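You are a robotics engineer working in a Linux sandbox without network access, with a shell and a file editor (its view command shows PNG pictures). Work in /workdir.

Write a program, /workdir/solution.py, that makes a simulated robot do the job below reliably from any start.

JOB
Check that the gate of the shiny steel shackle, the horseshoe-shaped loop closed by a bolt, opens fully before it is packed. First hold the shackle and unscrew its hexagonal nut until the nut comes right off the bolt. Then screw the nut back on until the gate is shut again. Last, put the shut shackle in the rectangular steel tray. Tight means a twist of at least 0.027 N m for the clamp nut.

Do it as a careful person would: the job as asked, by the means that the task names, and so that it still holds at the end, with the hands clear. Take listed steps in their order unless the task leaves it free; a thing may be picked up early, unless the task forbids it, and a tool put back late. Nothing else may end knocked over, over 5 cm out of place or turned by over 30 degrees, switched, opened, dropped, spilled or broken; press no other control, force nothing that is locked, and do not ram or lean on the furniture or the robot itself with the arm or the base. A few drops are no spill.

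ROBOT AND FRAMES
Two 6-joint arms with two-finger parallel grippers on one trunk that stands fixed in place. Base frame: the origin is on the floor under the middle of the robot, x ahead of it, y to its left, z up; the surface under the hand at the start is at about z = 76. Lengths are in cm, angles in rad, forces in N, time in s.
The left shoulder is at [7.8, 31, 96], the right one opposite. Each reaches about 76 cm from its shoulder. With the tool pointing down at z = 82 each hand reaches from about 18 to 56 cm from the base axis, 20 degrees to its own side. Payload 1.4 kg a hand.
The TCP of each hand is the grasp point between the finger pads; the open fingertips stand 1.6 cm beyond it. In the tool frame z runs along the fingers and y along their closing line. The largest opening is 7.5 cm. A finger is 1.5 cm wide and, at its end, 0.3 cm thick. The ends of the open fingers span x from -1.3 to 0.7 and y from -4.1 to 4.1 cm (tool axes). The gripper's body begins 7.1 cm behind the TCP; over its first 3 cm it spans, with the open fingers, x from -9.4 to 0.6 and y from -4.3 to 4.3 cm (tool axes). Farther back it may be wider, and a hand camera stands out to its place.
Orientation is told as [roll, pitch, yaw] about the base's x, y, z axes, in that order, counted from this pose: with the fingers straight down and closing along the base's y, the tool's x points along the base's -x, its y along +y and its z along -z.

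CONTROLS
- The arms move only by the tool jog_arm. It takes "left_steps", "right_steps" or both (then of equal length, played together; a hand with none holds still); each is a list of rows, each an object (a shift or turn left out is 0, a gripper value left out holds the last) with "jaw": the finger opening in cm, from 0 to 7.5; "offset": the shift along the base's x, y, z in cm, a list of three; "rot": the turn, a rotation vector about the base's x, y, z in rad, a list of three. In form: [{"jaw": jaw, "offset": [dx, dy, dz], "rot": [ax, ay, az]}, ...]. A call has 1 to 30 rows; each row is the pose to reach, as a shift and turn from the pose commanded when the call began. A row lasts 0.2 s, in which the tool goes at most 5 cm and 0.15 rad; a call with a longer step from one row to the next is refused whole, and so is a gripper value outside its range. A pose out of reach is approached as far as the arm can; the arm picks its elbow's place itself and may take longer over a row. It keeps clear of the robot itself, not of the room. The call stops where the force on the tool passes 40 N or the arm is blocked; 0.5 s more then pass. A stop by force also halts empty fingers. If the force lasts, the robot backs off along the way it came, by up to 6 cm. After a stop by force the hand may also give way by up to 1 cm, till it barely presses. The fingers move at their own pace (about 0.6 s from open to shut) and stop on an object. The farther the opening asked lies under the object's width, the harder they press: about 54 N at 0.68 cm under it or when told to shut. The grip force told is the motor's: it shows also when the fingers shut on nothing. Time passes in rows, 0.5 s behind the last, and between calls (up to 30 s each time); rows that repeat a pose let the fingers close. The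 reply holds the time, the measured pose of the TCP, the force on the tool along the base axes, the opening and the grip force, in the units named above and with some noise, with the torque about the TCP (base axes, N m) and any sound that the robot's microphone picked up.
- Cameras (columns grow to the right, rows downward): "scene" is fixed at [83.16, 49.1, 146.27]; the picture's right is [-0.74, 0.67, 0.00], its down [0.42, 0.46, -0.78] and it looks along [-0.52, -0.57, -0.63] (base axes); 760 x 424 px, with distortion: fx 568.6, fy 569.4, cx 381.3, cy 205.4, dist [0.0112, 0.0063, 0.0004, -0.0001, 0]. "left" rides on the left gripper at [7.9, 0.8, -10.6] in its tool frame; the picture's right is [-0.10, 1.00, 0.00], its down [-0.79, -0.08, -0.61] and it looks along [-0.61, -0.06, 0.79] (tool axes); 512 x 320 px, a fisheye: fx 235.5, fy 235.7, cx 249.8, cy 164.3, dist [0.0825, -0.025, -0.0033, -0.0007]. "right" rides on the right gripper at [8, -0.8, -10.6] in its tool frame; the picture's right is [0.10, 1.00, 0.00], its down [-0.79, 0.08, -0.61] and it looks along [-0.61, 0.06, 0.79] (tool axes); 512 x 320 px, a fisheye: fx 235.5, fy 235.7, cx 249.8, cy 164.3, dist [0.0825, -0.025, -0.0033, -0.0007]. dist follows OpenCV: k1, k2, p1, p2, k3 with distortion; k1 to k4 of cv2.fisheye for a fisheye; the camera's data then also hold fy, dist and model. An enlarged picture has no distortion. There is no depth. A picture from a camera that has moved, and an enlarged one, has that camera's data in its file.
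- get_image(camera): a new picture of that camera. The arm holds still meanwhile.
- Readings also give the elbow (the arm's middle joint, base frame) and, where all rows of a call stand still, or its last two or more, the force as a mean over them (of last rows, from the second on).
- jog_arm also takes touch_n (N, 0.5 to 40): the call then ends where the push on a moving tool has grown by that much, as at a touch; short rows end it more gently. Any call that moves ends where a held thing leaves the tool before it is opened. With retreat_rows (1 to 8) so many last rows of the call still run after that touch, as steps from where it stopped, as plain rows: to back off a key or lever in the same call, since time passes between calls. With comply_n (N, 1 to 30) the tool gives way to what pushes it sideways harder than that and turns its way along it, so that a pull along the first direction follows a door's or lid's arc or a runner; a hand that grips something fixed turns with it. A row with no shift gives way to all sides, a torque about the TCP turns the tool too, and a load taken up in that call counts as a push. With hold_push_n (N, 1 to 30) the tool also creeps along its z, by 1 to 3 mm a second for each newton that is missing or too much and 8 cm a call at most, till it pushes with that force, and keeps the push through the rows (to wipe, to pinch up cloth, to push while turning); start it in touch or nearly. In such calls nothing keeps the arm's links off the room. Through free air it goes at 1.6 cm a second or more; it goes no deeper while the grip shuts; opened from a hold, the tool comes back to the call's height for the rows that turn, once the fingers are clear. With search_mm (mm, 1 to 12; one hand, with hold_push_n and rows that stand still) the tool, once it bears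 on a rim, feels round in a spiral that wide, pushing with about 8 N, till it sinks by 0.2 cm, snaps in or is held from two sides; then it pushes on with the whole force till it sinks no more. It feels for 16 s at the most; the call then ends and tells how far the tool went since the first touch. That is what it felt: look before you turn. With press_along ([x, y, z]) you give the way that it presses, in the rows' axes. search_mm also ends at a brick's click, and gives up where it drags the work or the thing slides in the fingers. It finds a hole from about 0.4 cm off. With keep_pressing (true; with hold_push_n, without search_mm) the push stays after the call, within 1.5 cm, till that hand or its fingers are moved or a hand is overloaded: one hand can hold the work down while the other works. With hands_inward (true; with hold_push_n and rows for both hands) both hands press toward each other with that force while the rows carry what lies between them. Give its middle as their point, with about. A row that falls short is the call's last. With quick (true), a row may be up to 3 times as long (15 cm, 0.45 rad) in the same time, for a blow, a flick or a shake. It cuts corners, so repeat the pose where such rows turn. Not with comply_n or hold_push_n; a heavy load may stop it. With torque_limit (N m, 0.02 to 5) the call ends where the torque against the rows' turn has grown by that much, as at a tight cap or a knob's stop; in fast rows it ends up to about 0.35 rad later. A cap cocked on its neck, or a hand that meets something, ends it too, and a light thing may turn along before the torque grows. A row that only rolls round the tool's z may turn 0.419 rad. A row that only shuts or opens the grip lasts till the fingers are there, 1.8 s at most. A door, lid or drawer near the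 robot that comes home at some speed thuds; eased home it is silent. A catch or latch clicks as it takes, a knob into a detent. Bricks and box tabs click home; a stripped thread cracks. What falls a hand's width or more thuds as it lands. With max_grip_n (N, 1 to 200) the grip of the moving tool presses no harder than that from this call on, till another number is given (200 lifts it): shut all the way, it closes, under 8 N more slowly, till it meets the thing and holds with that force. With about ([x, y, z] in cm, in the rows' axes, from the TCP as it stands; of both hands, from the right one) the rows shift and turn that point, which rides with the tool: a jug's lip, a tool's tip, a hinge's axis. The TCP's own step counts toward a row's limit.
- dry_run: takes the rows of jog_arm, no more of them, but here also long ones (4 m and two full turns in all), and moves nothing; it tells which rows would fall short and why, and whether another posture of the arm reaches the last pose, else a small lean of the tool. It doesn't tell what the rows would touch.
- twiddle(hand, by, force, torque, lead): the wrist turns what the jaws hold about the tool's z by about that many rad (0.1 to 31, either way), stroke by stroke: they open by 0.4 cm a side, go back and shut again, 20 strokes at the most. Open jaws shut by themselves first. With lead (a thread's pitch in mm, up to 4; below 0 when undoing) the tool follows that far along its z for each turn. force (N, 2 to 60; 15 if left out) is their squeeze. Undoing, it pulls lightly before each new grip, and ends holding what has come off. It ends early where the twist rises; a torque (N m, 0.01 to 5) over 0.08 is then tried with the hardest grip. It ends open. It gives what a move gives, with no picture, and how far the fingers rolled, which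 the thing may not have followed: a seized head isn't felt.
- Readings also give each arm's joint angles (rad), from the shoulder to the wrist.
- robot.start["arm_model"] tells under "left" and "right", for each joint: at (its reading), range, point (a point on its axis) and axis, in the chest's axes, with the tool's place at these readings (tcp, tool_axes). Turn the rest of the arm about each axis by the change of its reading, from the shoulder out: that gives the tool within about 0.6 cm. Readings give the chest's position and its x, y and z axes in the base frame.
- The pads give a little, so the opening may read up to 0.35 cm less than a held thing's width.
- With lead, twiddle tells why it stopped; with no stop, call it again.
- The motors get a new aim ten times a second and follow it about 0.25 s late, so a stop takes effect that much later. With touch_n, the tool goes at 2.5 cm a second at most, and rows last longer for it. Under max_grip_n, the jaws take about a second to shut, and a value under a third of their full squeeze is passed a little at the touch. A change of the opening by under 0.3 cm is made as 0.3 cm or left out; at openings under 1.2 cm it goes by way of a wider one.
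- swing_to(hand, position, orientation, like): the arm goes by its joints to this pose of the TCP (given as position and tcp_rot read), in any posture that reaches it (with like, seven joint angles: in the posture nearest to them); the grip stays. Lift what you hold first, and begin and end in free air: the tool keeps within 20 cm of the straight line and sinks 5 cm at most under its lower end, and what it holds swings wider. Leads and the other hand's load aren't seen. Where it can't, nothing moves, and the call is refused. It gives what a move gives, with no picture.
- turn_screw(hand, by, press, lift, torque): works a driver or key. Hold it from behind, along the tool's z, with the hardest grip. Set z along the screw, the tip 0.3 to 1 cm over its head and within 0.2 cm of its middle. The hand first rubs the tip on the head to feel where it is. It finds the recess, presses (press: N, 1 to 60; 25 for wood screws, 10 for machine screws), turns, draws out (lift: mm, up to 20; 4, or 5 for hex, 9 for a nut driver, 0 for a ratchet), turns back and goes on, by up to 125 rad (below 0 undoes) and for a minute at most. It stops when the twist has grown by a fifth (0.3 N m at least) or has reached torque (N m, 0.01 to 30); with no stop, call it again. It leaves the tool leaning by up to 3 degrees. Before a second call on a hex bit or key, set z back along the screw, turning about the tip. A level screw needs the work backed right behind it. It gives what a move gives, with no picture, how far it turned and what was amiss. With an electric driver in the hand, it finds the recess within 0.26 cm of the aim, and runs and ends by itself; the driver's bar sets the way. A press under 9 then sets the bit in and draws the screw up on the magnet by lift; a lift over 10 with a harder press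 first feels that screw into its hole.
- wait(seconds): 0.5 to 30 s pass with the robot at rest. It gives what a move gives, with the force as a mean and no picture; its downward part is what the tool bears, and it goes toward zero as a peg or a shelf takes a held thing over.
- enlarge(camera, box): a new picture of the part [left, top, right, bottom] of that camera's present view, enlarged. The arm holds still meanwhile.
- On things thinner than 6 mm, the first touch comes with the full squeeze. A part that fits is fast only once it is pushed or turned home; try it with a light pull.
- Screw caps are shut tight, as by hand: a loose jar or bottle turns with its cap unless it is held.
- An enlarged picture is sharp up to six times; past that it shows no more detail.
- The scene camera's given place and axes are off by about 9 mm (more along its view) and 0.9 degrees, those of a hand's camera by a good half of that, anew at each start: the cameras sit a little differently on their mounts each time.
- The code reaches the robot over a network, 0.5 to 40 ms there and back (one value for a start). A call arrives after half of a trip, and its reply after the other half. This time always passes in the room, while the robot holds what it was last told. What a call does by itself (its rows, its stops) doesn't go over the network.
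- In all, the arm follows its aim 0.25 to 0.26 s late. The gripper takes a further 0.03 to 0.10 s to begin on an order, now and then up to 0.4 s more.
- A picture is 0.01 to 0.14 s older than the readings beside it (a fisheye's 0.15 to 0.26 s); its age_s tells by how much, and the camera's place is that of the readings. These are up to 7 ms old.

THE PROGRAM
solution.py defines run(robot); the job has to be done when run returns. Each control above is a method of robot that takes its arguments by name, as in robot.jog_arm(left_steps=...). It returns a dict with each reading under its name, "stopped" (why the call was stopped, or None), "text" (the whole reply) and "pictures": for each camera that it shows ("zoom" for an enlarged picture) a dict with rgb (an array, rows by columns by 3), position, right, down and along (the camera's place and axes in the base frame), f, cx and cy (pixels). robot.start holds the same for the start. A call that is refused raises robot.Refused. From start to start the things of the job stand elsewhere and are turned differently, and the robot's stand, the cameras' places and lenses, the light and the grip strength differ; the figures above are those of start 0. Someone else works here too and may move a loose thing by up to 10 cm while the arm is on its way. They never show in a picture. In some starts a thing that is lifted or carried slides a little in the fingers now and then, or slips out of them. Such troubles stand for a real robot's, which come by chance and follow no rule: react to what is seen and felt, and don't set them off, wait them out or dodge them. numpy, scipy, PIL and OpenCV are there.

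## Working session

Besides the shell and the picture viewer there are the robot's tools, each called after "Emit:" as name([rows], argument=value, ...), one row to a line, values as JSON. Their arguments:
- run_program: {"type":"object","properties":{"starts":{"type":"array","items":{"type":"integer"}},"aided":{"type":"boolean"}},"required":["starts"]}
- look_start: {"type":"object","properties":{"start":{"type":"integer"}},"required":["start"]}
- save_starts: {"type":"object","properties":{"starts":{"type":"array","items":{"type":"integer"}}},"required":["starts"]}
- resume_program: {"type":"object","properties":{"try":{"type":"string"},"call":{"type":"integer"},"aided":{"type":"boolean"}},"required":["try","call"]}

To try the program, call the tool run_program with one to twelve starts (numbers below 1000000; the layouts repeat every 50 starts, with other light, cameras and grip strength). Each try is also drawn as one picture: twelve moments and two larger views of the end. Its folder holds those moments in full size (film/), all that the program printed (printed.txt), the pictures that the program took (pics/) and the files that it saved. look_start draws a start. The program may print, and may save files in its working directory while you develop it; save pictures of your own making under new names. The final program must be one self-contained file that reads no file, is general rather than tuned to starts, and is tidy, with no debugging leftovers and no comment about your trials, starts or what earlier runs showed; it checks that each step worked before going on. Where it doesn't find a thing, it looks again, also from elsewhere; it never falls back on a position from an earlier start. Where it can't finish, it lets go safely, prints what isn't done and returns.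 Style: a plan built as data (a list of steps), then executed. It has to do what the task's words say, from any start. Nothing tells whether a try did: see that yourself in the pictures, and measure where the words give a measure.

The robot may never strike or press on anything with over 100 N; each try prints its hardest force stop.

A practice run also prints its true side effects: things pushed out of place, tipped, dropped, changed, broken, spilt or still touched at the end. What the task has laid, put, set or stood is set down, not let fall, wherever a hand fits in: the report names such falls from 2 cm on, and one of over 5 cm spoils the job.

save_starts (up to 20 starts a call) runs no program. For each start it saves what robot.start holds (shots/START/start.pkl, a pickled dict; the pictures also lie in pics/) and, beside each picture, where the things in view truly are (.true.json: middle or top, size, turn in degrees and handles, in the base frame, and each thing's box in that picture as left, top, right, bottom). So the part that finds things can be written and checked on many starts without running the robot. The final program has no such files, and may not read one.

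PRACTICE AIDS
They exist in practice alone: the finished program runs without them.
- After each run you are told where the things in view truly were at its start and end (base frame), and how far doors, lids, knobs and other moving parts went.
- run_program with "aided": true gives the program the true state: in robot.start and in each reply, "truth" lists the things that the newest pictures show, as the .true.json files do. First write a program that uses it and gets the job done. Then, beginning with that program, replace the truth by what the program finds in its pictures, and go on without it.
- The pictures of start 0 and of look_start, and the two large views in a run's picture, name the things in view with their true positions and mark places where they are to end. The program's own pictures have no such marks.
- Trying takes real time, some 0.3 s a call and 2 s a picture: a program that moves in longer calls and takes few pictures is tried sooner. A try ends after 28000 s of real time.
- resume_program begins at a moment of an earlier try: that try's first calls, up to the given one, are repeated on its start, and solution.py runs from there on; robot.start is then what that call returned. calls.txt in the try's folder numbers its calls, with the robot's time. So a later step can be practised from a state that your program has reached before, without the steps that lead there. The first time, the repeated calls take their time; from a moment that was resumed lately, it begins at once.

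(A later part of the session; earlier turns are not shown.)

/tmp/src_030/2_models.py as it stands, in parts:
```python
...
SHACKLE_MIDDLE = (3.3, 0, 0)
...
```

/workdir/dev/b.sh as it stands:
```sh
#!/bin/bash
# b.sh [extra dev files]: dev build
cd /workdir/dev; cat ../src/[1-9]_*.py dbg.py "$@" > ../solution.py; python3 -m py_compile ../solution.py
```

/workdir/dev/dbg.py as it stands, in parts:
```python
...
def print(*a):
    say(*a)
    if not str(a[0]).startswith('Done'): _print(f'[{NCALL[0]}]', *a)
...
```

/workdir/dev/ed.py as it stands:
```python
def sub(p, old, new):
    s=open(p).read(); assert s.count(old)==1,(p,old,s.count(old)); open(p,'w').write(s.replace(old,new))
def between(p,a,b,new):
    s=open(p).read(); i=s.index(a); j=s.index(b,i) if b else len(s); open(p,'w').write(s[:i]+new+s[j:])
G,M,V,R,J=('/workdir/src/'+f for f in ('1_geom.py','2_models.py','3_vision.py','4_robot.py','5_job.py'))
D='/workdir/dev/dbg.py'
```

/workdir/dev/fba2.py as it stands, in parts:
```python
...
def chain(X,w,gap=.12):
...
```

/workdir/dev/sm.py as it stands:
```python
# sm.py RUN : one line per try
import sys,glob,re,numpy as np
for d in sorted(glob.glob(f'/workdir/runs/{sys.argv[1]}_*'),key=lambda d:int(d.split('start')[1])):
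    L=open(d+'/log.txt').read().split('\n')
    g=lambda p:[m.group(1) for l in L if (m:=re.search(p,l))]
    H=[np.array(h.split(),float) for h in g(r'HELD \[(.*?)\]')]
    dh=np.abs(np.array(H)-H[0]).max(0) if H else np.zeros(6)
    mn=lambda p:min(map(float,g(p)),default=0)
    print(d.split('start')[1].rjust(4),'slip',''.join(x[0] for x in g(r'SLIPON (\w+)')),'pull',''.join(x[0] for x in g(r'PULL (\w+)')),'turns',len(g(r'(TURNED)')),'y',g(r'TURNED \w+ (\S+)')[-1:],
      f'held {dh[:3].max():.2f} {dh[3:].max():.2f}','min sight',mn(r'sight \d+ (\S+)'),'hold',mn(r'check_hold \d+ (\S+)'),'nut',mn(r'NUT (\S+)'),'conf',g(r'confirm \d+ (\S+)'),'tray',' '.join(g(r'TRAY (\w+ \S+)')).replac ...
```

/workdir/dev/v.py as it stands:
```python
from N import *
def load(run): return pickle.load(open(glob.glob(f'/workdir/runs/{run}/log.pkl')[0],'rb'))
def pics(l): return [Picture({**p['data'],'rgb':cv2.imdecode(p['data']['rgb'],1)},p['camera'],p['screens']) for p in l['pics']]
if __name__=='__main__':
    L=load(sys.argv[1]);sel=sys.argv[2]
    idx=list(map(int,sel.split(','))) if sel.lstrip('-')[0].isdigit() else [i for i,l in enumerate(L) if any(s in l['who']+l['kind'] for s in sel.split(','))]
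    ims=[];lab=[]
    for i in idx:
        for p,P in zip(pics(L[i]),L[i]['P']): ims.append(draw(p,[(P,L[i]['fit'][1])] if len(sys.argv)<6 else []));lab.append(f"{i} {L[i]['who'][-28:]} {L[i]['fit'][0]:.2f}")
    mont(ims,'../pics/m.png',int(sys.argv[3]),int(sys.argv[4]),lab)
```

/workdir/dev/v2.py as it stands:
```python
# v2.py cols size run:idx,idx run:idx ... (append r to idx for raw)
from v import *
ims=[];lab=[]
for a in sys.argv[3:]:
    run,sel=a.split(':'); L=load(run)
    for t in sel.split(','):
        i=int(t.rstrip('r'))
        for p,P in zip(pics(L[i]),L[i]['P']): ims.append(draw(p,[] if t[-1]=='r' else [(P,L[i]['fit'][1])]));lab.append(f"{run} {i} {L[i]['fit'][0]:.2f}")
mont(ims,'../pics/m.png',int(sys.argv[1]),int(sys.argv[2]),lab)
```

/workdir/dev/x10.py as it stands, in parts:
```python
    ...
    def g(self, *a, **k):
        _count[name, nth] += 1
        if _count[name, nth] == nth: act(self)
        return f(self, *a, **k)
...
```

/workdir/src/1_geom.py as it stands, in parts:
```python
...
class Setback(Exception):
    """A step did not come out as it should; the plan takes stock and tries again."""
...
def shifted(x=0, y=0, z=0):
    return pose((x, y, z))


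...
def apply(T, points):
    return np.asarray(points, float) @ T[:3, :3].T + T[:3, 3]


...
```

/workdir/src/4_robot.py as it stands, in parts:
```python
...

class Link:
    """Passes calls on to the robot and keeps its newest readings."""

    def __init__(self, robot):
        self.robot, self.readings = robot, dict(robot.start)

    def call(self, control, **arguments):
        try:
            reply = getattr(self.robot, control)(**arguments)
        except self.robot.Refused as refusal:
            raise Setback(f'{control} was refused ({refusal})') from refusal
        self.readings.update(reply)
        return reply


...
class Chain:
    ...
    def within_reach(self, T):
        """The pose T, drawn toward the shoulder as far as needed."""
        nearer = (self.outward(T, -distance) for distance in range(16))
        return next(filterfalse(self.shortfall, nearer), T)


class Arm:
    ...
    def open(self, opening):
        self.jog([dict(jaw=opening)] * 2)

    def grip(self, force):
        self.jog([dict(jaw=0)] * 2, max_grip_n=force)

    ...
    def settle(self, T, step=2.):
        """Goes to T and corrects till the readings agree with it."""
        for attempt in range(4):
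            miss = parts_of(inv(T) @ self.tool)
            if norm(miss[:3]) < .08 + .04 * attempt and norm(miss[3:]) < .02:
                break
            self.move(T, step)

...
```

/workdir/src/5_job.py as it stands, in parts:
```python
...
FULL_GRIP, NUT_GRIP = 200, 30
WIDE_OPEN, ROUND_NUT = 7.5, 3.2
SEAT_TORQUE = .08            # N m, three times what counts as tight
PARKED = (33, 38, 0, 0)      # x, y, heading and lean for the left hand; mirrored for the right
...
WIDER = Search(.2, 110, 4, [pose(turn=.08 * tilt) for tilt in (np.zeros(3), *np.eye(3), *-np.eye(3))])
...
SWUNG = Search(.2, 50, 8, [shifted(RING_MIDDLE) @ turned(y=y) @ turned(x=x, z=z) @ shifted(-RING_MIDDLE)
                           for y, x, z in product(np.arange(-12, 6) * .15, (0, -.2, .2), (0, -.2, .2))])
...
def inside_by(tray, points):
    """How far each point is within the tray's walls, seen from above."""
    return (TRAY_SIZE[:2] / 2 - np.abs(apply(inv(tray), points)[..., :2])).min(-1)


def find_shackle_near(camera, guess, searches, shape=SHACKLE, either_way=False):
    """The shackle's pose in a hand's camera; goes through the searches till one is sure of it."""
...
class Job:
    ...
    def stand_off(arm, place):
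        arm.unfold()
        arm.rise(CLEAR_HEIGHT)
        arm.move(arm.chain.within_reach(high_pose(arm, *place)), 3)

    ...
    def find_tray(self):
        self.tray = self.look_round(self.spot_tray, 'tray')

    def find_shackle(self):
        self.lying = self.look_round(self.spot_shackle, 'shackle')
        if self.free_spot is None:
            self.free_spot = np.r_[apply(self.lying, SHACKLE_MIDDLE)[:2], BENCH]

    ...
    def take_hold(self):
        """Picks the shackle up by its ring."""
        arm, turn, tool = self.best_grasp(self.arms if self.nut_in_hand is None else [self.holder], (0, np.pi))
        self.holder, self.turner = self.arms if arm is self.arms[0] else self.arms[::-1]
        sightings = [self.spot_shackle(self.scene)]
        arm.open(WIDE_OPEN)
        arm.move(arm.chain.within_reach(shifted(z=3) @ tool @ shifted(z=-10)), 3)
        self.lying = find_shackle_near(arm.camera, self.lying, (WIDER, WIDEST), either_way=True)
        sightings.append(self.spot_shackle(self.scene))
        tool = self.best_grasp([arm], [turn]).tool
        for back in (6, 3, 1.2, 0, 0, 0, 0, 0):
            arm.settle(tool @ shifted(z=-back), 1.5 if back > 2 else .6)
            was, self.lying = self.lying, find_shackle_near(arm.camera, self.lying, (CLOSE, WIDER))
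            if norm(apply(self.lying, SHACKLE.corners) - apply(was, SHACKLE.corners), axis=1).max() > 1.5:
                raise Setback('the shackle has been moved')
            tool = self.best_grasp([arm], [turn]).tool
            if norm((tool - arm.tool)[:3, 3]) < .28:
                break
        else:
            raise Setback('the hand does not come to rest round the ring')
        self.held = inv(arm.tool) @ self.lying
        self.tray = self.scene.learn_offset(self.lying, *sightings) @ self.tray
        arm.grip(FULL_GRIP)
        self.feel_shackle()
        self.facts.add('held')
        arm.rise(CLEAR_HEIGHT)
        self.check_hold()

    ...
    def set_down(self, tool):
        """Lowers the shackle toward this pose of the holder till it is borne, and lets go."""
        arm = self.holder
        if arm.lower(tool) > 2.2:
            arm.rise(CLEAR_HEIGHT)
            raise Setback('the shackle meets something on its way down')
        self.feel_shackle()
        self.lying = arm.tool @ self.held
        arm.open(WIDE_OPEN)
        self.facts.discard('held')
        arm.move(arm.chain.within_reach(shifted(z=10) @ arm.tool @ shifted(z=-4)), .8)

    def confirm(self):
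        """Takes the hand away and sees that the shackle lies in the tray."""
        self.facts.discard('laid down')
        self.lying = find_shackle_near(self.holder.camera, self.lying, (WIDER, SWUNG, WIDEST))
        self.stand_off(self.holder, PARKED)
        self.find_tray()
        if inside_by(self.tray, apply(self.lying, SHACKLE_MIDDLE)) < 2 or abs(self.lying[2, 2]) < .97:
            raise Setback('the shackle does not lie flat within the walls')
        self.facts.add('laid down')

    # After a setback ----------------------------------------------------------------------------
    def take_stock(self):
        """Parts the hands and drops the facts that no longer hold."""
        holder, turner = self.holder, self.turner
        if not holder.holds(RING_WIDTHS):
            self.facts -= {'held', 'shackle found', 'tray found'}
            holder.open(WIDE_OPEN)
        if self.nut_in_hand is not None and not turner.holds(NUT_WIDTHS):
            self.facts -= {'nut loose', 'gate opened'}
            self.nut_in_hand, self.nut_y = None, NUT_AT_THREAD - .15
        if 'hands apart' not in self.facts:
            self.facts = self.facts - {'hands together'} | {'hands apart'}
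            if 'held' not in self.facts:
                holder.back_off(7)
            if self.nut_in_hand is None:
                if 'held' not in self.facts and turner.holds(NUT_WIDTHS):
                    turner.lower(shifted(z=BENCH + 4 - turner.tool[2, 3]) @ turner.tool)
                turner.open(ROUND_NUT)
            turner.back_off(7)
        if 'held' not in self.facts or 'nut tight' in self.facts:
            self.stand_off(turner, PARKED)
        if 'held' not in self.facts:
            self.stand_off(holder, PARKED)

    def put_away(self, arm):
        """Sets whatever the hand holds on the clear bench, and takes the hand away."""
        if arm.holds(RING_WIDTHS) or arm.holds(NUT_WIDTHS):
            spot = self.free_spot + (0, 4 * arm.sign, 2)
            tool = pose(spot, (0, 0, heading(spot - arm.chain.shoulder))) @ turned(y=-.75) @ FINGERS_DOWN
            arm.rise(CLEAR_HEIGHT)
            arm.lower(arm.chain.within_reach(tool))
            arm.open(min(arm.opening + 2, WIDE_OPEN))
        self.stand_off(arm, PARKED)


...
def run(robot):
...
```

Emit:
run_program(starts=[200,201,202,203,204,205,206,207,208,210,211,212])

```text
start 200: the program ran to its end; ended at 741 s after 459 calls; force stops 0; side effects: none; picture: runs/042_start200/film.png
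truly, at the start (base frame, cm): gate clamp middle [53.5, 6.1, 77.4], turned 0.0 degrees; steel tray middle [36.2, -14.1, 78.0], turned 22.0 degrees; rusty plate middle [43.4, -40.9, 76.1], turned -135.0 degrees; scrap plate middle [49.8, -34.4, 76.1], turned -135.0 degrees; angle iron middle [55.9, -28.8, 77.7], turned 126.0 degrees; clamp nut middle [50.2, 3.9, 77.6], turned 0.0 degrees; stone chip middle [59.4, -26.8, 76.8], turned -104.0 degrees; stone chip middle [61.0, -23.5, 76.7], turned -78.0 degrees; stone chip middle [62.0, -29.8, 76.5], turned -125.0 degrees; stone chip middle [63.7, -23.8, 76.4], turned -62.0 degrees; stone chip middle [63.9, -27.3, 76.3], turned -29.0 degrees; cement flake middle [59.6, -38.4, 76.2], turned -46.0 degrees; cement flake middle [47.0, -51.2, 76.2], turned -16.0 degrees
truly, at the end (base frame, cm): gate clamp middle [36.7, -14.9, 77.8], turned -60.0 degrees; steel tray middle [36.2, -14.2, 78.0], turned 22.0 degrees; rusty plate middle [43.4, -40.9, 76.1], turned -135.0 degrees; scrap plate middle [49.8, -34.4, 76.1], turned -135.0 degrees; cement flake middle [47.0, -51.2, 76.2], turned -16.0 degrees; angle iron middle [55.9, -28.8, 77.7], turned 126.0 degrees; clamp nut middle [33.1, -13.2, 78.0], turned 120.0 degrees; cement flake middle [54.9, -47.8, 76.2], turned -32.0 degrees; cement flake middle [56.2, -45.6, 76.1], turned -5.0 degrees; cement flake middle [52.6, -53.2, 76.2], turned 3.0 degrees; cement flake middle [50.8, -56.4, 76.1], turned 26.0 degrees; cement flake middle [59.6, -38.4, 76.2], turned -46.0 degrees; cement flake middle [57.9, -47.6, 76.2], turned -115.0 degrees; wire end middle [56.4, -51.3, 76.1], turned -92.0 degrees; stone chip middle [60.6, -43.2, 76.4], turned -112.0 degrees; cement flake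 middle [53.5, -57.2, 76.2], turned -102.0 degrees
[60] Could not unscrew the nut: the right camera does not show the shackle where it should be.
[403] Could not see that it lies in the tray: the left camera does not show the shackle where it should be.
[459] real 1128 cpu 86

start 201: the program ran to its end; ended at 628 s after 398 calls; force stops 0; side effects: none; picture: runs/042_start201/film.png
truly, at the start (base frame, cm): gate clamp middle [57.1, 9.6, 77.4], turned 0.0 degrees; steel tray middle [41.8, -7.4, 78.0], turned -66.0 degrees; clamp nut middle [53.8, 7.5, 77.6], turned 0.0 degrees; rusty plate middle [46.9, -37.3, 76.1], turned -135.0 degrees; scrap plate middle [53.3, -30.9, 76.1], turned -135.0 degrees; angle iron middle [59.4, -25.3, 77.7], turned 126.0 degrees; stone chip middle [63.0, -23.3, 76.8], turned -104.0 degrees; stone chip middle [64.6, -19.9, 76.7], turned -78.0 degrees; stone chip middle [65.5, -26.3, 76.5], turned -125.0 degrees; stone chip middle [67.2, -20.2, 76.4], turned -62.0 degrees; cement flake middle [63.1, -34.9, 76.2], turned -46.0 degrees; stone chip middle [67.4, -23.7, 76.3], turned -29.0 degrees
truly, at the end (base frame, cm): gate clamp middle [41.1, -6.7, 77.8], turned -46.0 degrees; steel tray middle [41.8, -7.4, 78.0], turned -66.0 degrees; rusty plate middle [46.9, -37.3, 76.1], turned -135.0 degrees; scrap plate middle [53.3, -30.9, 76.1], turned -135.0 degrees; cement flake middle [56.2, -49.6, 76.2], turned 3.0 degrees; cement flake middle [54.3, -52.8, 76.1], turned 26.0 degrees; cement flake middle [58.4, -44.2, 76.2], turned -32.0 degrees; polish tin middle [21.9, -62.9, 77.4], turned -135.0 degrees; cement flake middle [59.8, -42.1, 76.1], turned -5.0 degrees; angle iron middle [59.4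, -25.3, 77.7], turned 126.0 degrees; gear wheel middle [48.9, -65.9, 80.0], turned -135.0 degrees; cement flake middle [63.1, -34.9, 76.2], turned -46.0 degrees; cement flake middle [60.2, -51.0, 76.2], turned -10.0 degrees; clamp nut middle [37.3, -5.8, 78.0], turned 134.0 degrees; stone chip middle [64.1, -39.6, 76.4], turned -112.0 degrees; cement flake middle [62.8, -49.2, 76.2], turned -24.0 degrees
[398] real 990 cpu 40

start 202: the program ran to its end; ended at 704 s after 436 calls; force stops 0; side effects: none; picture: runs/042_start202/film.png
truly, at the start (base frame, cm): gate clamp middle [57.1, 2.6, 77.4], turned 0.0 degrees; steel tray middle [40.0, -14.9, 78.0], turned -113.0 degrees; clamp nut middle [53.8, 0.4, 77.6], turned 0.0 degrees; rusty plate middle [46.9, -44.4, 76.1], turned -135.0 degrees; scrap plate middle [53.3, -38.0, 76.1], turned -135.0 degrees; angle iron middle [59.4, -32.4, 77.7], turned 126.0 degrees; stone chip middle [63.0, -30.4, 76.8], turned -104.0 degrees; stone chip middle [64.6, -27.0, 76.7], turned -78.0 degrees
truly, at the end (base frame, cm): gate clamp middle [40.9, -14.5, 77.8], turned 25.0 degrees; steel tray middle [40.0, -14.9, 78.0], turned -113.0 degrees; rusty plate middle [46.9, -44.4, 76.1], turned -135.0 degrees; scrap plate middle [53.3, -38.0, 76.1], turned -135.0 degrees; clamp nut middle [37.0, -14.0, 78.0], turned -155.0 degrees; cement flake middle [50.6, -54.7, 76.2], turned -16.0 degrees; angle iron middle [59.4, -32.4, 77.7], turned 126.0 degrees; cement flake middle [58.4, -51.3, 76.2], turned -32.0 degrees; cement flake middle [59.8, -49.2, 76.1], turned -5.0 degrees; cement flake middle [56.2, -56.7, 76.2], turned 3.0 degrees; cement flake middle [63.1, -41.9, 76.2], turned -46.0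 degrees; cement flake middle [54.3, -59.9, 76.1], turned 26.0 degrees; stone chip middle [63.0, -30.4, 76.8], turned -104.0 degrees; cement flake middle [61.4, -51.2, 76.2], turned -115.0 degrees; wire end middle [59.9, -54.8, 76.1], turned -92.0 degrees; stone chip middle [64.1, -46.7, 76.4], turned -112.0 degrees
[191] Could not start the nut on the thread again: the right camera does not show the shackle where it should be.
[385] Could not see that it lies in the tray: the left camera does not show the shackle where it should be.
[436] real 1139 cpu 76

start 203: the program ran to its end; ended at 135 s after 104 calls; force stops 0; side effects: none; picture: runs/042_start203/film.png
truly, at the start (base frame, cm): gate clamp middle [60.6, 6.1, 77.4], turned 0.0 degrees; steel tray middle [38.4, -21.3, 78.0], turned -126.0 degrees; rusty plate middle [50.4, -40.9, 76.1], turned -135.0 degrees; scrap plate middle [56.9, -34.4, 76.1], turned -135.0 degrees; clamp nut middle [57.3, 3.9, 77.6], turned 0.0 degrees; angle iron middle [62.9, -28.8, 77.7], turned 126.0 degrees
truly, at the end (base frame, cm): gate clamp middle [38.9, -20.0, 77.8], turned -58.0 degrees; steel tray middle [38.4, -21.3, 78.0], turned -126.0 degrees; rusty plate middle [50.4, -40.9, 76.1], turned -135.0 degrees; clamp nut middle [35.3, -18.3, 78.0], turned -58.0 degrees; cement flake middle [54.1, -51.2, 76.2], turned -16.0 degrees; scrap plate middle [56.9, -34.4, 76.1], turned -135.0 degrees; polish tin middle [25.5, -66.5, 77.4], turned -135.0 degrees; angle iron middle [62.9, -28.8, 77.7], turned 126.0 degrees; cement flake middle [61.9, -47.8, 76.2], turned -32.0 degrees; cement flake middle [59.7, -53.2, 76.2], turned 3.0 degrees; cement flake middle [57.8, -56.4, 76.1],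 turned 26.0 degrees; cement flake middle [63.3, -45.6, 76.1], turned -5.0 degrees; wire end middle [63.5, -51.3, 76.1], turned -92.0 degrees; cement flake middle [60.5, -57.2, 76.2], turned -102.0 degrees; cement flake middle [66.6, -38.4, 76.2], turned -46.0 degrees; cement flake middle [63.8, -54.5, 76.2], turned -10.0 degrees
[39] Could not take hold of the shackle: the shackle is not between the fingers.
[104] real 217 cpu 34

start 204: the program ran to its end; ended at 167 s after 125 calls; force stops 0; side effects: none; picture: runs/042_start204/film.png
truly, at the start (base frame, cm): gate clamp middle [53.5, 6.1, 77.4], turned 0.0 degrees; steel tray middle [33.9, -15.8, 78.0], turned -177.0 degrees; rusty plate middle [43.4, -40.9, 76.1], turned -135.0 degrees; clamp nut middle [50.2, 3.9, 77.6], turned 0.0 degrees; scrap plate middle [49.8, -34.4, 76.1], turned -135.0 degrees; angle iron middle [55.9, -28.8, 77.7], turned 126.0 degrees; stone chip middle [59.4, -26.8, 76.8], turned -104.0 degrees; stone chip middle [61.0, -23.5, 76.7], turned -78.0 degrees; stone chip middle [63.7, -23.8, 76.4], turned -62.0 degrees; stone chip middle [62.0, -29.8, 76.5], turned -125.0 degrees; stone chip middle [63.9, -27.3, 76.3], turned -29.0 degrees; cement flake middle [59.6, -38.4, 76.2], turned -46.0 degrees; stone chip middle [67.3, -18.6, 76.3], turned -170.0 degrees; stone chip middle [65.0, -31.7, 76.4], turned -41.0 degrees
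truly, at the end (base frame, cm): gate clamp middle [35.0, -14.0, 77.8], turned -61.0 degrees; steel tray middle [33.9, -15.8, 78.0], turned -177.0 degrees; rusty plate middle [43.4, -40.9, 76.1], turned -135.0 degrees; scrap plate middle [49.8, -34.4, 76.1], turned -135.0 degrees; cement flake middle [47.0, -51.2, 76.2], turned -16.0 degrees; angle iron middle [55.9, -28.8, 77.7], turned 126.0 degrees; clamp nut middle [31.4, -12.1, 78.0], turned -61.0 degrees; cement flake middle [54.9, -47.8, 76.2], turned -32.0 degrees; cement flake middle [56.2, -45.6, 76.1], turned -5.0 degrees; cement flake middle [52.6, -53.2, 76.2], turned 3.0 degrees; cement flake middle [50.8, -56.4, 76.1], turned 26.0 degrees; cement flake middle [59.6, -38.4, 76.2], turned -46.0 degrees; cement flake middle [57.9, -47.6, 76.2], turned -115.0 degrees; wire end middle [56.4, -51.3, 76.1], turned -92.0 degrees; stone chip middle [60.6, -43.2, 76.4], turned -112.0 degrees; cement flake middle [53.5, -57.2, 76.2], turned -102.0 degrees
[52] Could not bring the free hand to the nut: the shackle is not between the fingers.
[125] real 267 cpu 40

start 205: the program ran to its end; ended at 736 s after 463 calls; force stops 0; side effects: none; picture: runs/042_start205/film.png
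truly, at the start (base frame, cm): gate clamp middle [57.1, 16.7, 77.4], turned 0.0 degrees; steel tray middle [42.9, -3.1, 78.0], turned -39.0 degrees; rusty plate middle [46.9, -30.2, 76.1], turned -135.0 degrees; scrap plate middle [53.3, -23.8, 76.1], turned -135.0 degrees; angle iron middle [59.4, -18.2, 77.7], turned 126.0 degrees; stone chip middle [63.0, -16.2, 76.8], turned -104.0 degrees; stone chip middle [64.6, -12.9, 76.7], turned -78.0 degrees; clamp nut middle [53.8, 14.5, 77.6], turned 0.0 degrees; stone chip middle [65.5, -19.2, 76.5], turned -125.0 degrees; cement flake middle [63.1, -27.8, 76.2], turned -46.0 degrees; stone chip middle [67.2, -13.2, 76.4], turned -62.0 degrees; stone chip middle [67.4, -16.7, 76.3], turned -29.0 degrees; cement flake middle [59.8, -35.0, 76.1], turned -5.0 degrees; cement flake middle [58.4, -37.2, 76.2], turned -32.0 degrees; stone chip middle [68.6, -21.1, 76.4], turned -41.0 degrees
truly, at the end (base frame, cm): gate clamp middle [43.5, -2.3, 77.8], turned 33.0 degrees; steel tray middle [42.9, -3.1, 78.0], turned -39.0 degrees; rusty plate middle [46.9, -30.2, 76.1], turned -135.0 degrees; polish tin middle [21.9, -55.9, 77.4], turned -135.0 degrees; cement flake middle [56.2, -42.6, 76.2], turned 3.0 degrees; gear wheel middle [48.9, -58.8, 80.0], turned -135.0 degrees; cement flake middle [58.4, -37.2, 76.2], turned -32.0 degrees; scrap plate middle [53.3, -23.8, 76.1], turned -135.0 degrees; wax tin middle [28.7, -64.0, 77.7], turned -135.0 degrees; cement flake middle [59.8, -35.0, 76.1], turned -5.0 degrees; cement flake middle [60.2, -43.9, 76.2], turned -10.0 degrees; cement flake middle [62.8, -42.1, 76.2], turned -24.0 degrees; cement flake middle [64.2, -39.3, 76.2], turned -57.0 degrees; stone chip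 middle [64.1, -32.6, 76.4], turned -112.0 degrees; angle iron middle [59.4, -18.2, 77.7], turned 126.0 degrees; cement flake middle [63.1, -27.8, 76.2], turned -46.0 degrees
[89] Could not unscrew the nut: the shackle is not between the fingers.
[143] Could not bring the free hand to the nut: the shackle has to be taken anew.
[463] real 1138 cpu 64

start 206: the program ran to its end; ended at 508 s after 309 calls; force stops 0; side effects: none; picture: runs/042_start206/film.png
truly, at the start (base frame, cm): gate clamp middle [60.6, 13.2, 77.4], turned 0.0 degrees; steel tray middle [39.7, -10.5, 78.0], turned -2.0 degrees; rusty plate middle [50.4, -33.8, 76.1], turned -135.0 degrees; clamp nut middle [57.3, 11.0, 77.6], turned 0.0 degrees; scrap plate middle [56.9, -27.4, 76.1], turned -135.0 degrees; angle iron middle [62.9, -21.8, 77.7], turned 126.0 degrees
truly, at the end (base frame, cm): gate clamp middle [62.5, 16.0, 77.4], turned 63.0 degrees; steel tray middle [39.7, -10.5, 78.0], turned -2.0 degrees; rusty plate middle [50.4, -33.8, 76.1], turned -135.0 degrees; polish tin middle [25.5, -59.4, 77.4], turned -135.0 degrees; cement flake middle [54.1, -44.1, 76.2], turned -16.0 degrees; scrap plate middle [56.9, -27.4, 76.1], turned -135.0 degrees; cement flake middle [59.7, -46.1, 76.2], turned 3.0 degrees; wax tin middle [32.2, -67.5, 77.7], turned -135.0 degrees; gear wheel middle [52.4, -62.4, 80.0], turned -135.0 degrees; cement flake middle [61.9, -40.7, 76.2], turned -32.0 degrees; cement flake middle [63.3, -38.6, 76.1], turned -5.0 degrees; wire end middle [63.4, -44.2, 76.1], turned -92.0 degrees; cement flake middle [65.0, -40.6, 76.2], turned -115.0 degrees; angle iron middle [62.9, -21.8, 77.7], turned 126.0 degrees; cement flake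 middle [66.6, -31.3, 76.2], turned -46.0 degrees; stone chip middle [67.6, -36.1, 76.4], turned -112.0 degrees
truly, parts that move: pliers handle turns from 0 (shut) to 32 (open) degrees: 0 at the start, 0 to 0 on the way, 0 at the end
[180] Could not start the nut on the thread again: the shackle is not between the fingers.
[195] Could not take hold of the shackle: the left arm cannot reach [61. 13. 82.].
[208] Could not take hold of the shackle: the left arm cannot reach [61. 12. 82.].
[221] Could not take hold of the shackle: the left arm cannot reach [61. 12. 82.].
[234] Could not take hold of the shackle: the left arm cannot reach [61. 12. 82.].
[247] Could not take hold of the shackle: the left arm cannot reach [61. 13. 82.].
[260] Could not take hold of the shackle: the left arm cannot reach [61. 13. 82.].
[273] Could not take hold of the shackle: the left arm cannot reach [61. 13. 82.].
[286] Could not take hold of the shackle: the left arm cannot reach [61. 12. 82.].
[309] Not done: take hold of the shackle; bring the free hand to the nut; start the nut on the thread again; screw the nut down; tighten the nut; lay the shackle in the tray; see that it lies in the tray.
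[309] real 859 cpu 130

start 207: the program ran to its end; ended at 1000 s after 413 calls; force stops 0; side effects: gate clamp is still touched; picture: runs/042_start207/film.png
truly, at the start (base frame, cm): gate clamp middle [53.5, 6.1, 77.4], turned 0.0 degrees; steel tray middle [35.4, -13.1, 78.0], turned -84.0 degrees; rusty plate middle [43.4, -40.9, 76.1], turned -135.0 degrees; scrap plate middle [49.8, -34.4, 76.1], turned -135.0 degrees; angle iron middle [55.9, -28.8, 77.7], turned 126.0 degrees; stone chip middle [59.4, -26.8, 76.8], turned -104.0 degrees; stone chip middle [61.0, -23.5, 76.7], turned -78.0 degrees; stone chip middle [63.7, -23.8, 76.4], turned -62.0 degrees; stone chip middle [62.0, -29.8, 76.5], turned -125.0 degrees; stone chip middle [67.3, -18.6, 76.3], turned -170.0 degrees; stone chip middle [65.0, -31.7, 76.4], turned -41.0 degrees
truly, at the end (base frame, cm): gate clamp middle [31.1, 37.7, 98.5], turned -5.0 degrees; steel tray middle [35.4, -13.1, 78.0], turned -84.0 degrees; clamp nut middle [27.6, 35.8, 98.8], turned -5.0 degrees; rusty plate middle [43.4, -40.9, 76.1], turned -135.0 degrees; scrap plate middle [49.8, -34.4, 76.1], turned -135.0 degrees; angle iron middle [55.9, -28.8, 77.7], turned 126.0 degrees; cement flake middle [54.9, -47.8, 76.2], turned -32.0 degrees; cement flake middle [56.2, -45.6, 76.1], turned -5.0 degrees; cement flake middle [52.6, -53.2, 76.2], turned 3.0 degrees; stone chip middle [60.6, -43.2, 76.4], turned -112.0 degrees; stone chip middle [59.4, -26.8, 76.8], turned -104.0 degrees; cement flake middle [56.7, -54.5, 76.2], turned -10.0 degrees; stone chip middle [62.0, -29.8, 76.5], turned -125.0 degrees; cement flake middle [60.7, -49.9, 76.2], turned -57.0 degrees; cement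 flake middle [59.3, -52.7, 76.2], turned -24.0 degrees; stone chip middle [61.0, -23.5, 76.7], turned -78.0 degrees
[82] Could not lay the shackle in the tray: the shackle is not between the fingers.
[245] Could not find the shackle: no camera shows the shackle.
[407] Could not find the shackle: no camera shows the shackle.
[413] Not done: find the shackle; take hold of the shackle; lay the shackle in the tray; see that it lies in the tray.
[413] real 2023 cpu 795

start 208: the program ran to its end; ended at 722 s after 462 calls; force stops 0; side effects: none; picture: runs/042_start208/film.png
truly, at the start (base frame, cm): gate clamp middle [60.6, 13.2, 77.4], turned 0.0 degrees; steel tray middle [41.8, -6.2, 78.0], turned 89.0 degrees; clamp nut middle [57.3, 11.0, 77.6], turned 0.0 degrees; rusty plate middle [50.4, -33.8, 76.1], turned -135.0 degrees; scrap plate middle [56.9, -27.4, 76.1], turned -135.0 degrees
truly, at the end (base frame, cm): gate clamp middle [43.1, -5.2, 77.8], turned 37.0 degrees; steel tray middle [41.6, -6.2, 78.0], turned 90.0 degrees; rusty plate middle [50.4, -33.8, 76.1], turned -135.0 degrees; polish tin middle [25.5, -59.4, 77.4], turned -135.0 degrees; scrap plate middle [56.9, -27.4, 76.1], turned -135.0 degrees; cement flake middle [61.9, -40.7, 76.2], turned -32.0 degrees; wax tin middle [32.2, -67.5, 77.7], turned -135.0 degrees; gear wheel middle [52.4, -62.4, 80.0], turned -135.0 degrees; cement flake middle [63.3, -38.6, 76.1], turned -5.0 degrees; clamp nut middle [39.1, -5.5, 78.0], turned 37.0 degrees; cement flake middle [63.8, -47.5, 76.2], turned -10.0 degrees; angle iron middle [62.9, -21.8, 77.7], turned 126.0 degrees; cement flake middle [66.6, -31.3, 76.2], turned -46.0 degrees; cement flake middle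 [66.4, -45.7, 76.2], turned -24.0 degrees; stone chip middle [67.6, -36.1, 76.4], turned -112.0 degrees; cement flake middle [67.8, -42.8, 76.2], turned -57.0 degrees
[238] Could not screw the nut down: the shackle is not between the fingers.
[287] Could not bring the free hand to the nut: the shackle has to be taken anew.
[462] real 1133 cpu 72

start 210: the program ran to its end; ended at 440 s after 360 calls; force stops 0; side effects: none; picture: runs/042_start210/film.png
truly, at the start (base frame, cm): gate clamp middle [57.1, 9.6, 77.4], turned 0.0 degrees; steel tray middle [43.5, -12.2, 78.0], turned 54.0 degrees; clamp nut middle [53.8, 7.4, 77.6], turned 0.0 degrees; rusty plate middle [46.9, -37.3, 76.1], turned -135.0 degrees; scrap plate middle [53.3, -30.9, 76.1], turned -135.0 degrees; angle iron middle [59.4, -25.3, 77.7], turned 126.0 degrees
truly, at the end (base frame, cm): gate clamp middle [58.5, 12.6, 77.4], turned -21.0 degrees; steel tray middle [43.5, -12.2, 78.0], turned 54.0 degrees; rusty plate middle [46.9, -37.3, 76.1], turned -135.0 degrees; scrap plate middle [53.3, -30.9, 76.1], turned -135.0 degrees; polish tin middle [21.9, -62.9, 77.4], turned -135.0 degrees; angle iron middle [59.4, -25.3, 77.7], turned 126.0 degrees; gear wheel middle [48.9, -65.9, 80.0], turned -135.0 degrees; stone chip middle [64.1, -39.6, 76.4], turned -112.0 degrees; wax tin middle [28.6, -71.1, 77.7], turned -135.0 degrees; stone chip middle [67.8, -40.1, 76.4], turned -36.0 degrees; clamp nut middle [39.8, 3.2, 76.3], turned 173.0 degrees; square bar middle [63.6, -57.4, 76.7], turned -135.0 degrees; wire offcut middle [61.6, -61.1, 77.6], turned -137.0 degrees
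truly, parts that move: pliers handle turns from 0 (shut) to 32 (open) degrees: 0 at the start, 0 to 0 on the way, 0 at the end
[175] Could not start the nut on the thread again: the nut is not between the fingers.
[202] Could not unscrew the nut: the nut does not show on the bolt.
[226] Could not unscrew the nut: the nut does not show on the bolt.
[253] Could not unscrew the nut: the nut does not show on the bolt.
[283] Could not unscrew the nut: the nut does not show on the bolt.
[308] Could not unscrew the nut: the nut does not show on the bolt.
[331] Could not unscrew the nut: the nut does not show on the bolt.
[360] Not done: unscrew the nut; take the nut right off the bolt; start the nut on the thread again; screw the nut down; tighten the nut; take the free hand away; lay the shackle in the tray; see that it lies in the tray.
[360] real 710 cpu 42

start 211: the program ran to its end; ended at 195 s after 148 calls; force stops 0; side effects: none; picture: runs/042_start211/film.png
truly, at the start (base frame, cm): gate clamp middle [64.1, 9.7, 77.4], turned 0.0 degrees; steel tray middle [45.6, -8.8, 78.0], turned 107.0 degrees; rusty plate middle [54.0, -37.3, 76.1], turned -135.0 degrees; clamp nut middle [60.8, 7.5, 77.6], turned 0.0 degrees; scrap plate middle [60.4, -30.9, 76.1], turned -135.0 degrees; angle iron middle [66.5, -25.3, 77.7], turned 126.0 degrees
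truly, at the end (base frame, cm): gate clamp middle [46.0, -9.3, 77.8], turned -48.0 degrees; steel tray middle [45.6, -8.8, 78.0], turned 107.0 degrees; rusty plate middle [54.0, -37.3, 76.1], turned -135.0 degrees; polish tin middle [29.0, -62.9, 77.4], turned -135.0 degrees; cement flake middle [57.6, -47.6, 76.2], turned -16.0 degrees; scrap plate middle [60.4, -30.9, 76.1], turned -135.0 degrees; clamp nut middle [42.2, -8.3, 78.0], turned -48.0 degrees; cement flake middle [61.4, -52.8, 76.1], turned 26.0 degrees; cement flake middle [63.2, -49.6, 76.2], turned 3.0 degrees; wax tin middle [35.7, -71.1, 77.7], turned -135.0 degrees; cement flake middle [65.5, -44.2, 76.2], turned -32.0 degrees; cement flake middle [66.8, -42.1, 76.1], turned -5.0 degrees; angle iron middle [66.5, -25.3, 77.7], turned 126.0 degrees; gear wheel middle [56.0, -65.9, 80.0], turned -135.0 degrees; cement flake middle [64.1, -53.6, 76.2], turned -102.0 degrees; wire end middle [67.0, -47.8, 76.1], turned -92.0 degrees
[88] Could not see that it lies in the tray: the shackle does not lie flat within the walls.
[148] real 322 cpu 60

start 212: the program ran to its end; ended at 301 s after 232 calls; force stops 0; side effects: none; picture: runs/042_start212/film.png
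truly, at the start (base frame, cm): gate clamp middle [57.1, 9.6, 77.4], turned 0.0 degrees; steel tray middle [41.8, -8.7, 78.0], turned 115.0 degrees; clamp nut middle [53.8, 7.5, 77.6], turned 0.0 degrees; rusty plate middle [46.9, -37.3, 76.1], turned -135.0 degrees; scrap plate middle [53.3, -30.9, 76.1], turned -135.0 degrees; angle iron middle [59.4, -25.3, 77.7], turned 126.0 degrees
truly, at the end (base frame, cm): gate clamp middle [40.7, -8.9, 77.8], turned 30.0 degrees; steel tray middle [41.0, -8.9, 78.0], turned 115.0 degrees; rusty plate middle [46.9, -37.3, 76.1], turned -135.0 degrees; cement flake middle [50.6, -47.6, 76.2], turned -16.0 degrees; scrap plate middle [53.3, -30.9, 76.1], turned -135.0 degrees; cement flake middle [56.2, -49.6, 76.2], turned 3.0 degrees; cement flake middle [54.3, -52.8, 76.1], turned 26.0 degrees; cement flake middle [58.4, -44.2, 76.2], turned -32.0 degrees; polish tin middle [21.9, -62.9, 77.4], turned -135.0 degrees; cement flake middle [59.8, -42.1, 76.1], turned -5.0 degrees; angle iron middle [59.4, -25.3, 77.7], turned 126.0 degrees; clamp nut middle [36.8, -8.6, 78.0], turned 30.0 degrees; cement flake middle [57.0, -53.6, 76.2], turned -102.0 degrees; wire end middle [59.9, -47.8, 76.1], turned -92.0 degrees; cement flake middle [61.4, -44.1, 76.2], turned -115.0 degrees; gear wheel middle [48.9, -65.9, 80.0], turned -135.0 degrees
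[57] Could not bring the free hand to the nut: the shackle is not between the fingers.
[89] Could not take hold of the shackle: the right camera does not show the shackle where it should be.
[159] Could not bring the free hand to the nut: the shackle has to be taken anew.
[232] real 461 cpu 80
```

```bash
cd /workdir/dev; for s in 200 201 202 211; do echo == $s; awk '/STEP lay the/{f=1} f' ../runs/042_start$s/log.txt | grep -E "HELD|LOWER|confirm|take_hold 110|find_shackle" | cut -c1-250 | head -9; done; python3 - <<'E'
import re,subprocess
a=[]
for s in (200,202,211,212):
    t=open(f'../runs/042_start{s}/log.txt').read()
    ids=re.findall(r'#(\d+) (?:confirm 110|take_hold 110)',t); a.append(f'042_start{s}:'+','.join(ids[1:3]))
print(a); subprocess.run(['python3','v2.py','4','380',*a])
E
```

```text
== 200
[382 615.3]   HELD [ 0.298  0.077 -0.74   0.18  -1.322 -0.228] 5.56 50.2
[385 626.8]   HELD [ 0.301  0.077 -0.741  0.18  -1.322 -0.228] 5.56 49.9
[398 648.0]   LOWER 8.0:-0.82/-2 6.5:-0.44/-5 5.0:-0.72/-5 4.0:-0.58/-1 3.4:-0.80/-4 2.8:-0.38/-2 2.2:-0.78/-3 1.6:-0.39/-0 1.0:-0.18/1 0.4:0.35/2 -0.2:0.88/4 -0.8:1.39/5
[401 653.8]   #136 confirm 110 0.25 d [ 1.29  -0.833 -2.31  -0.101 -0.211  0.02 ]
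[402 653.8]   #137 confirm 50 0.29 d [ 4.028 -0.866  4.133  0.012  1.463  0.298]
[403 653.8]   #138 confirm 170 0.36 d [ 1.253 -0.906 -2.258 -0.212  0.028  0.112]
[409 674.2]   #140 find_shackle/look_round/spot_shackle 120 0.73 d [ 3.553  1.441  1.003  0.069 -0.012 -1.301]
[414 688.3]   #142 take_hold 110 0.73 d [ 0.504 -0.492  1.271 -0.03  -0.045  0.024]
[436 709.2]   HELD [-0.025 -0.003  0.309  0.003 -0.003 -0.018] 5.62 54.3
== 201
[375 595.1]   HELD [-0.011 -0.004 -0.112 -0.007 -0.251  0.055] 5.61 49.7
[378 599.0]   HELD [-0.012 -0.004 -0.111 -0.008 -0.252  0.055] 5.61 48.7
[393 617.8]   LOWER 8.0:-1.32/-2 6.5:-1.27/-0 5.0:-0.96/-2 4.0:-0.21/-1 3.4:-0.26/0 2.8:0.02/-1 2.2:-0.31/-0 1.6:-0.36/-1 1.0:-0.58/-0 0.4:0.06/-1 -0.2:0.31/3 -0.8:0.90/4 -1.4:1.11/6 -2.0:1.66/7
[396 623.4]   #131 confirm 110 0.73 d [-0.954 -0.306  0.327 -0.056  0.086  0.004]
== 202
[364 590.6]   HELD [ 0.294  0.08  -0.775  0.206 -1.526 -0.212] 5.57 47.9
[367 601.6]   HELD [ 0.29   0.08  -0.774  0.207 -1.526 -0.211] 5.57 48.5
[380 624.4]   LOWER 8.0:-0.88/-3 6.5:0.25/-2 5.0:-0.22/1 4.0:-0.11/-0 3.4:0.05/1 2.8:0.10/1 2.2:-0.08/1 1.6:0.04/1 1.0:0.09/1 0.4:0.61/2 -0.2:1.17/2 -0.8:1.71/3
[383 630.0]   #133 confirm 110 0.06 d [ 2.644 -0.972 -0.694 -0.043 -0.012  0.022]
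[384 630.0]   #134 confirm 50 0.16 d [-0.646 -0.015  0.346  0.122  0.121 -0.01 ]
[385 630.0]   #135 confirm 170 0.12 d [-0.192 -4.566 -3.855 -0.261  0.127 -0.014]
[391 641.3]   #137 find_shackle/look_round/spot_shackle 120 0.74 d [ 4.801 -1.77  -0.176  1.454  2.663 -0.001]
[396 655.6]   #139 take_hold 110 0.75 d [ 1.135  0.681 -0.623 -0.022  0.017  0.036]
[413 672.9]   HELD [ 0.129  0.001  0.051  0.001 -0.003 -0.003] 5.63 52.4
== 211
[60 67.7]   HELD [-0.213 -0.002  0.1    0.006  0.197  0.007] 5.6 50.3
[67 73.6]   HELD [-0.07  -0.029 -0.445 -0.088 -1.037  0.159] 5.6 48.1
[81 103.0]   LOWER 8.0:0.23/-3 6.5:-0.01/-4 5.0:-0.25/-0 4.0:0.20/-2 3.4:-0.04/-2 2.8:0.41/-1 2.2:0.35/-2 1.6:-0.38/-4 1.0:0.36/-1 0.4:0.37/-2 -0.2:0.50/0 -0.8:1.08/2 -1.4:1.59/3
[84 108.7]   #23 confirm 110 0.43 d [ 0.454 -0.286 -0.676  0.096  0.198 -0.007]
[85 108.7]   #24 confirm 50 0.43 d [ 5.618 -0.283  4.778  0.067  1.996 -0.096]
[86 108.7]   #25 confirm 170 0.48 d [ 0.364 -0.272 -0.671  0.097  0.203 -0.005]
[94 128.9]   #28 find_shackle/look_round/spot_shackle 120 0.75 d [ 2.648  1.267 -0.138  0.043  0.002 -0.654]
[99 141.6]   #30 take_hold 110 0.76 d [-0.14  -0.642  0.415 -0.054 -0.     0.051]
[124 164.6]   HELD [-0.216 -0.002 -0.275 -0.002  0.006 -0.005] 5.6 51.2
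['042_start200:136,142', '042_start202:133,139', '042_start211:23,30', '042_start212:17,21']
```

View /workdir/pics/m.png

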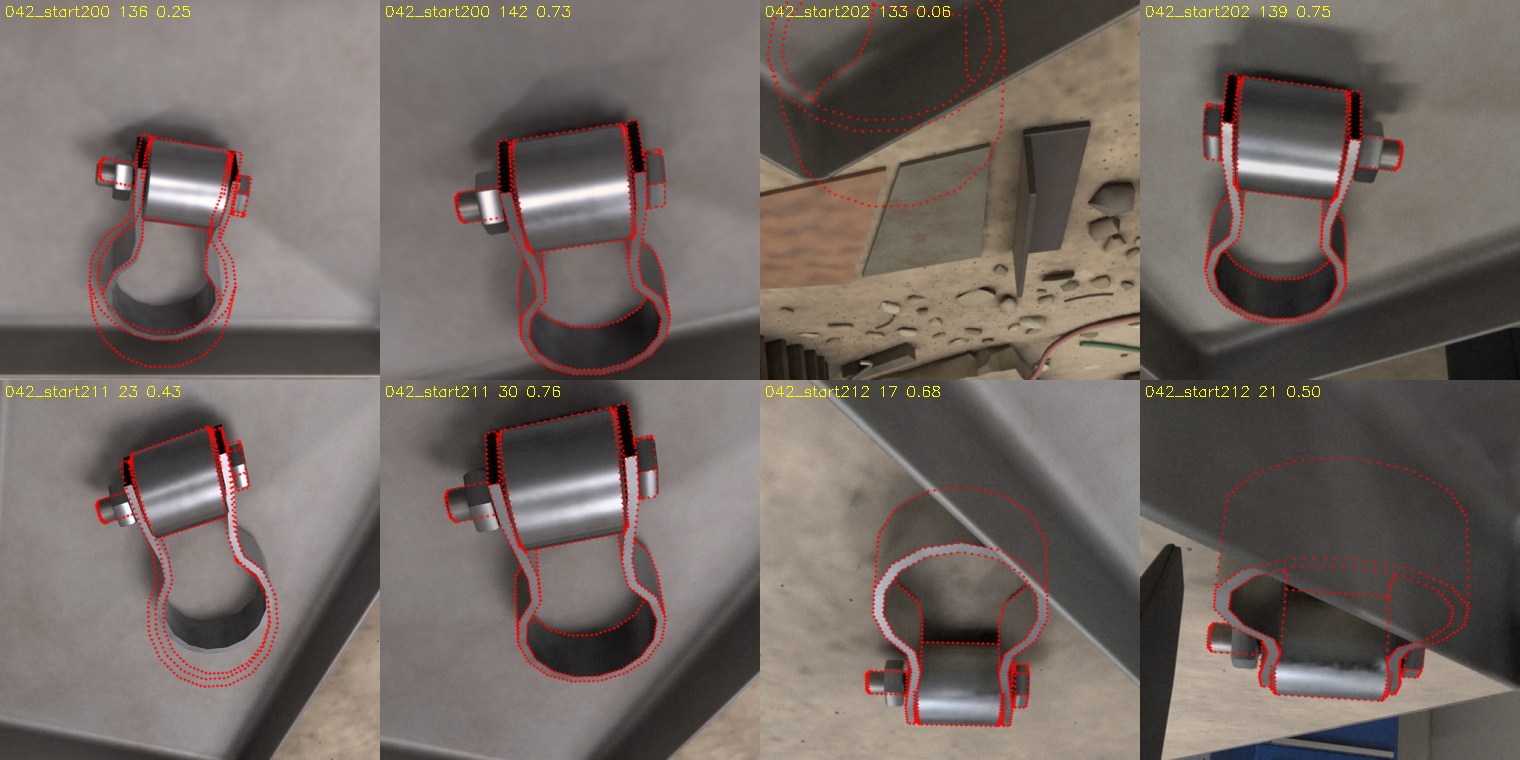

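```bash
cd /workdir/dev; python3 - <<'E'
from ed import *
sub(R,"""    def grip(self, force):""","""    def let_go(self):
        \"\"\"Opens only a little, so that fingers that are inside the ring don't take it along.\"\"\"
        self.open(min(self.opening + 1.6, WIDE_OPEN))

    def grip(self, force):""")
sub(R,"class Link:","WIDE_OPEN = 7.5\n\n\nclass Link:")
sub(J,"WIDE_OPEN, ROUND_NUT = 7.5, 3.2\n","ROUND_NUT = 3.2              # the opening with which the fingers roll freely round the nut\n")
sub(J,"""            holder.open(WIDE_OPEN)
""","""            holder.let_go()
""")
sub(J,"arm.open(min(arm.opening + 2, WIDE_OPEN))","arm.let_go()")
between(J,"        self.lying = find_shackle_near(self.holder.camera, self.lying, (WIDER, SWUNG","        self.facts.add('laid down')","""        self.stand_off(self.holder, PARKED)
        self.find_tray()
        self.find_shackle()
        if inside_by(self.tray, apply(self.lying, SHACKLE_MIDDLE)) < 1.5:
            raise Setback('the shackle is not within the walls')
""")
sub(J,"""        self.lying = arm.tool @ self.held
        arm.open(WIDE_OPEN)""","""        arm.open(WIDE_OPEN)""")
sub(J,"""            arm.settle(tool @ shifted(z=-back), 1.5 if back > 2 else .6)
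""","""            stop = tool @ shifted(z=-back)
            arm.settle(arm.chain.within_reach(stop) if back > 4 else stop, 1.5 if back > 2 else .6)
""")
sub('sm.py',"g(r'confirm \\d+ (\\S+)')","g(r'confirm/\\S*spot_shackle \\d+ (\\S+)')[:7]")
E
./b.sh; cp -r ../src /tmp/src_043
```

```text
(no output)
```

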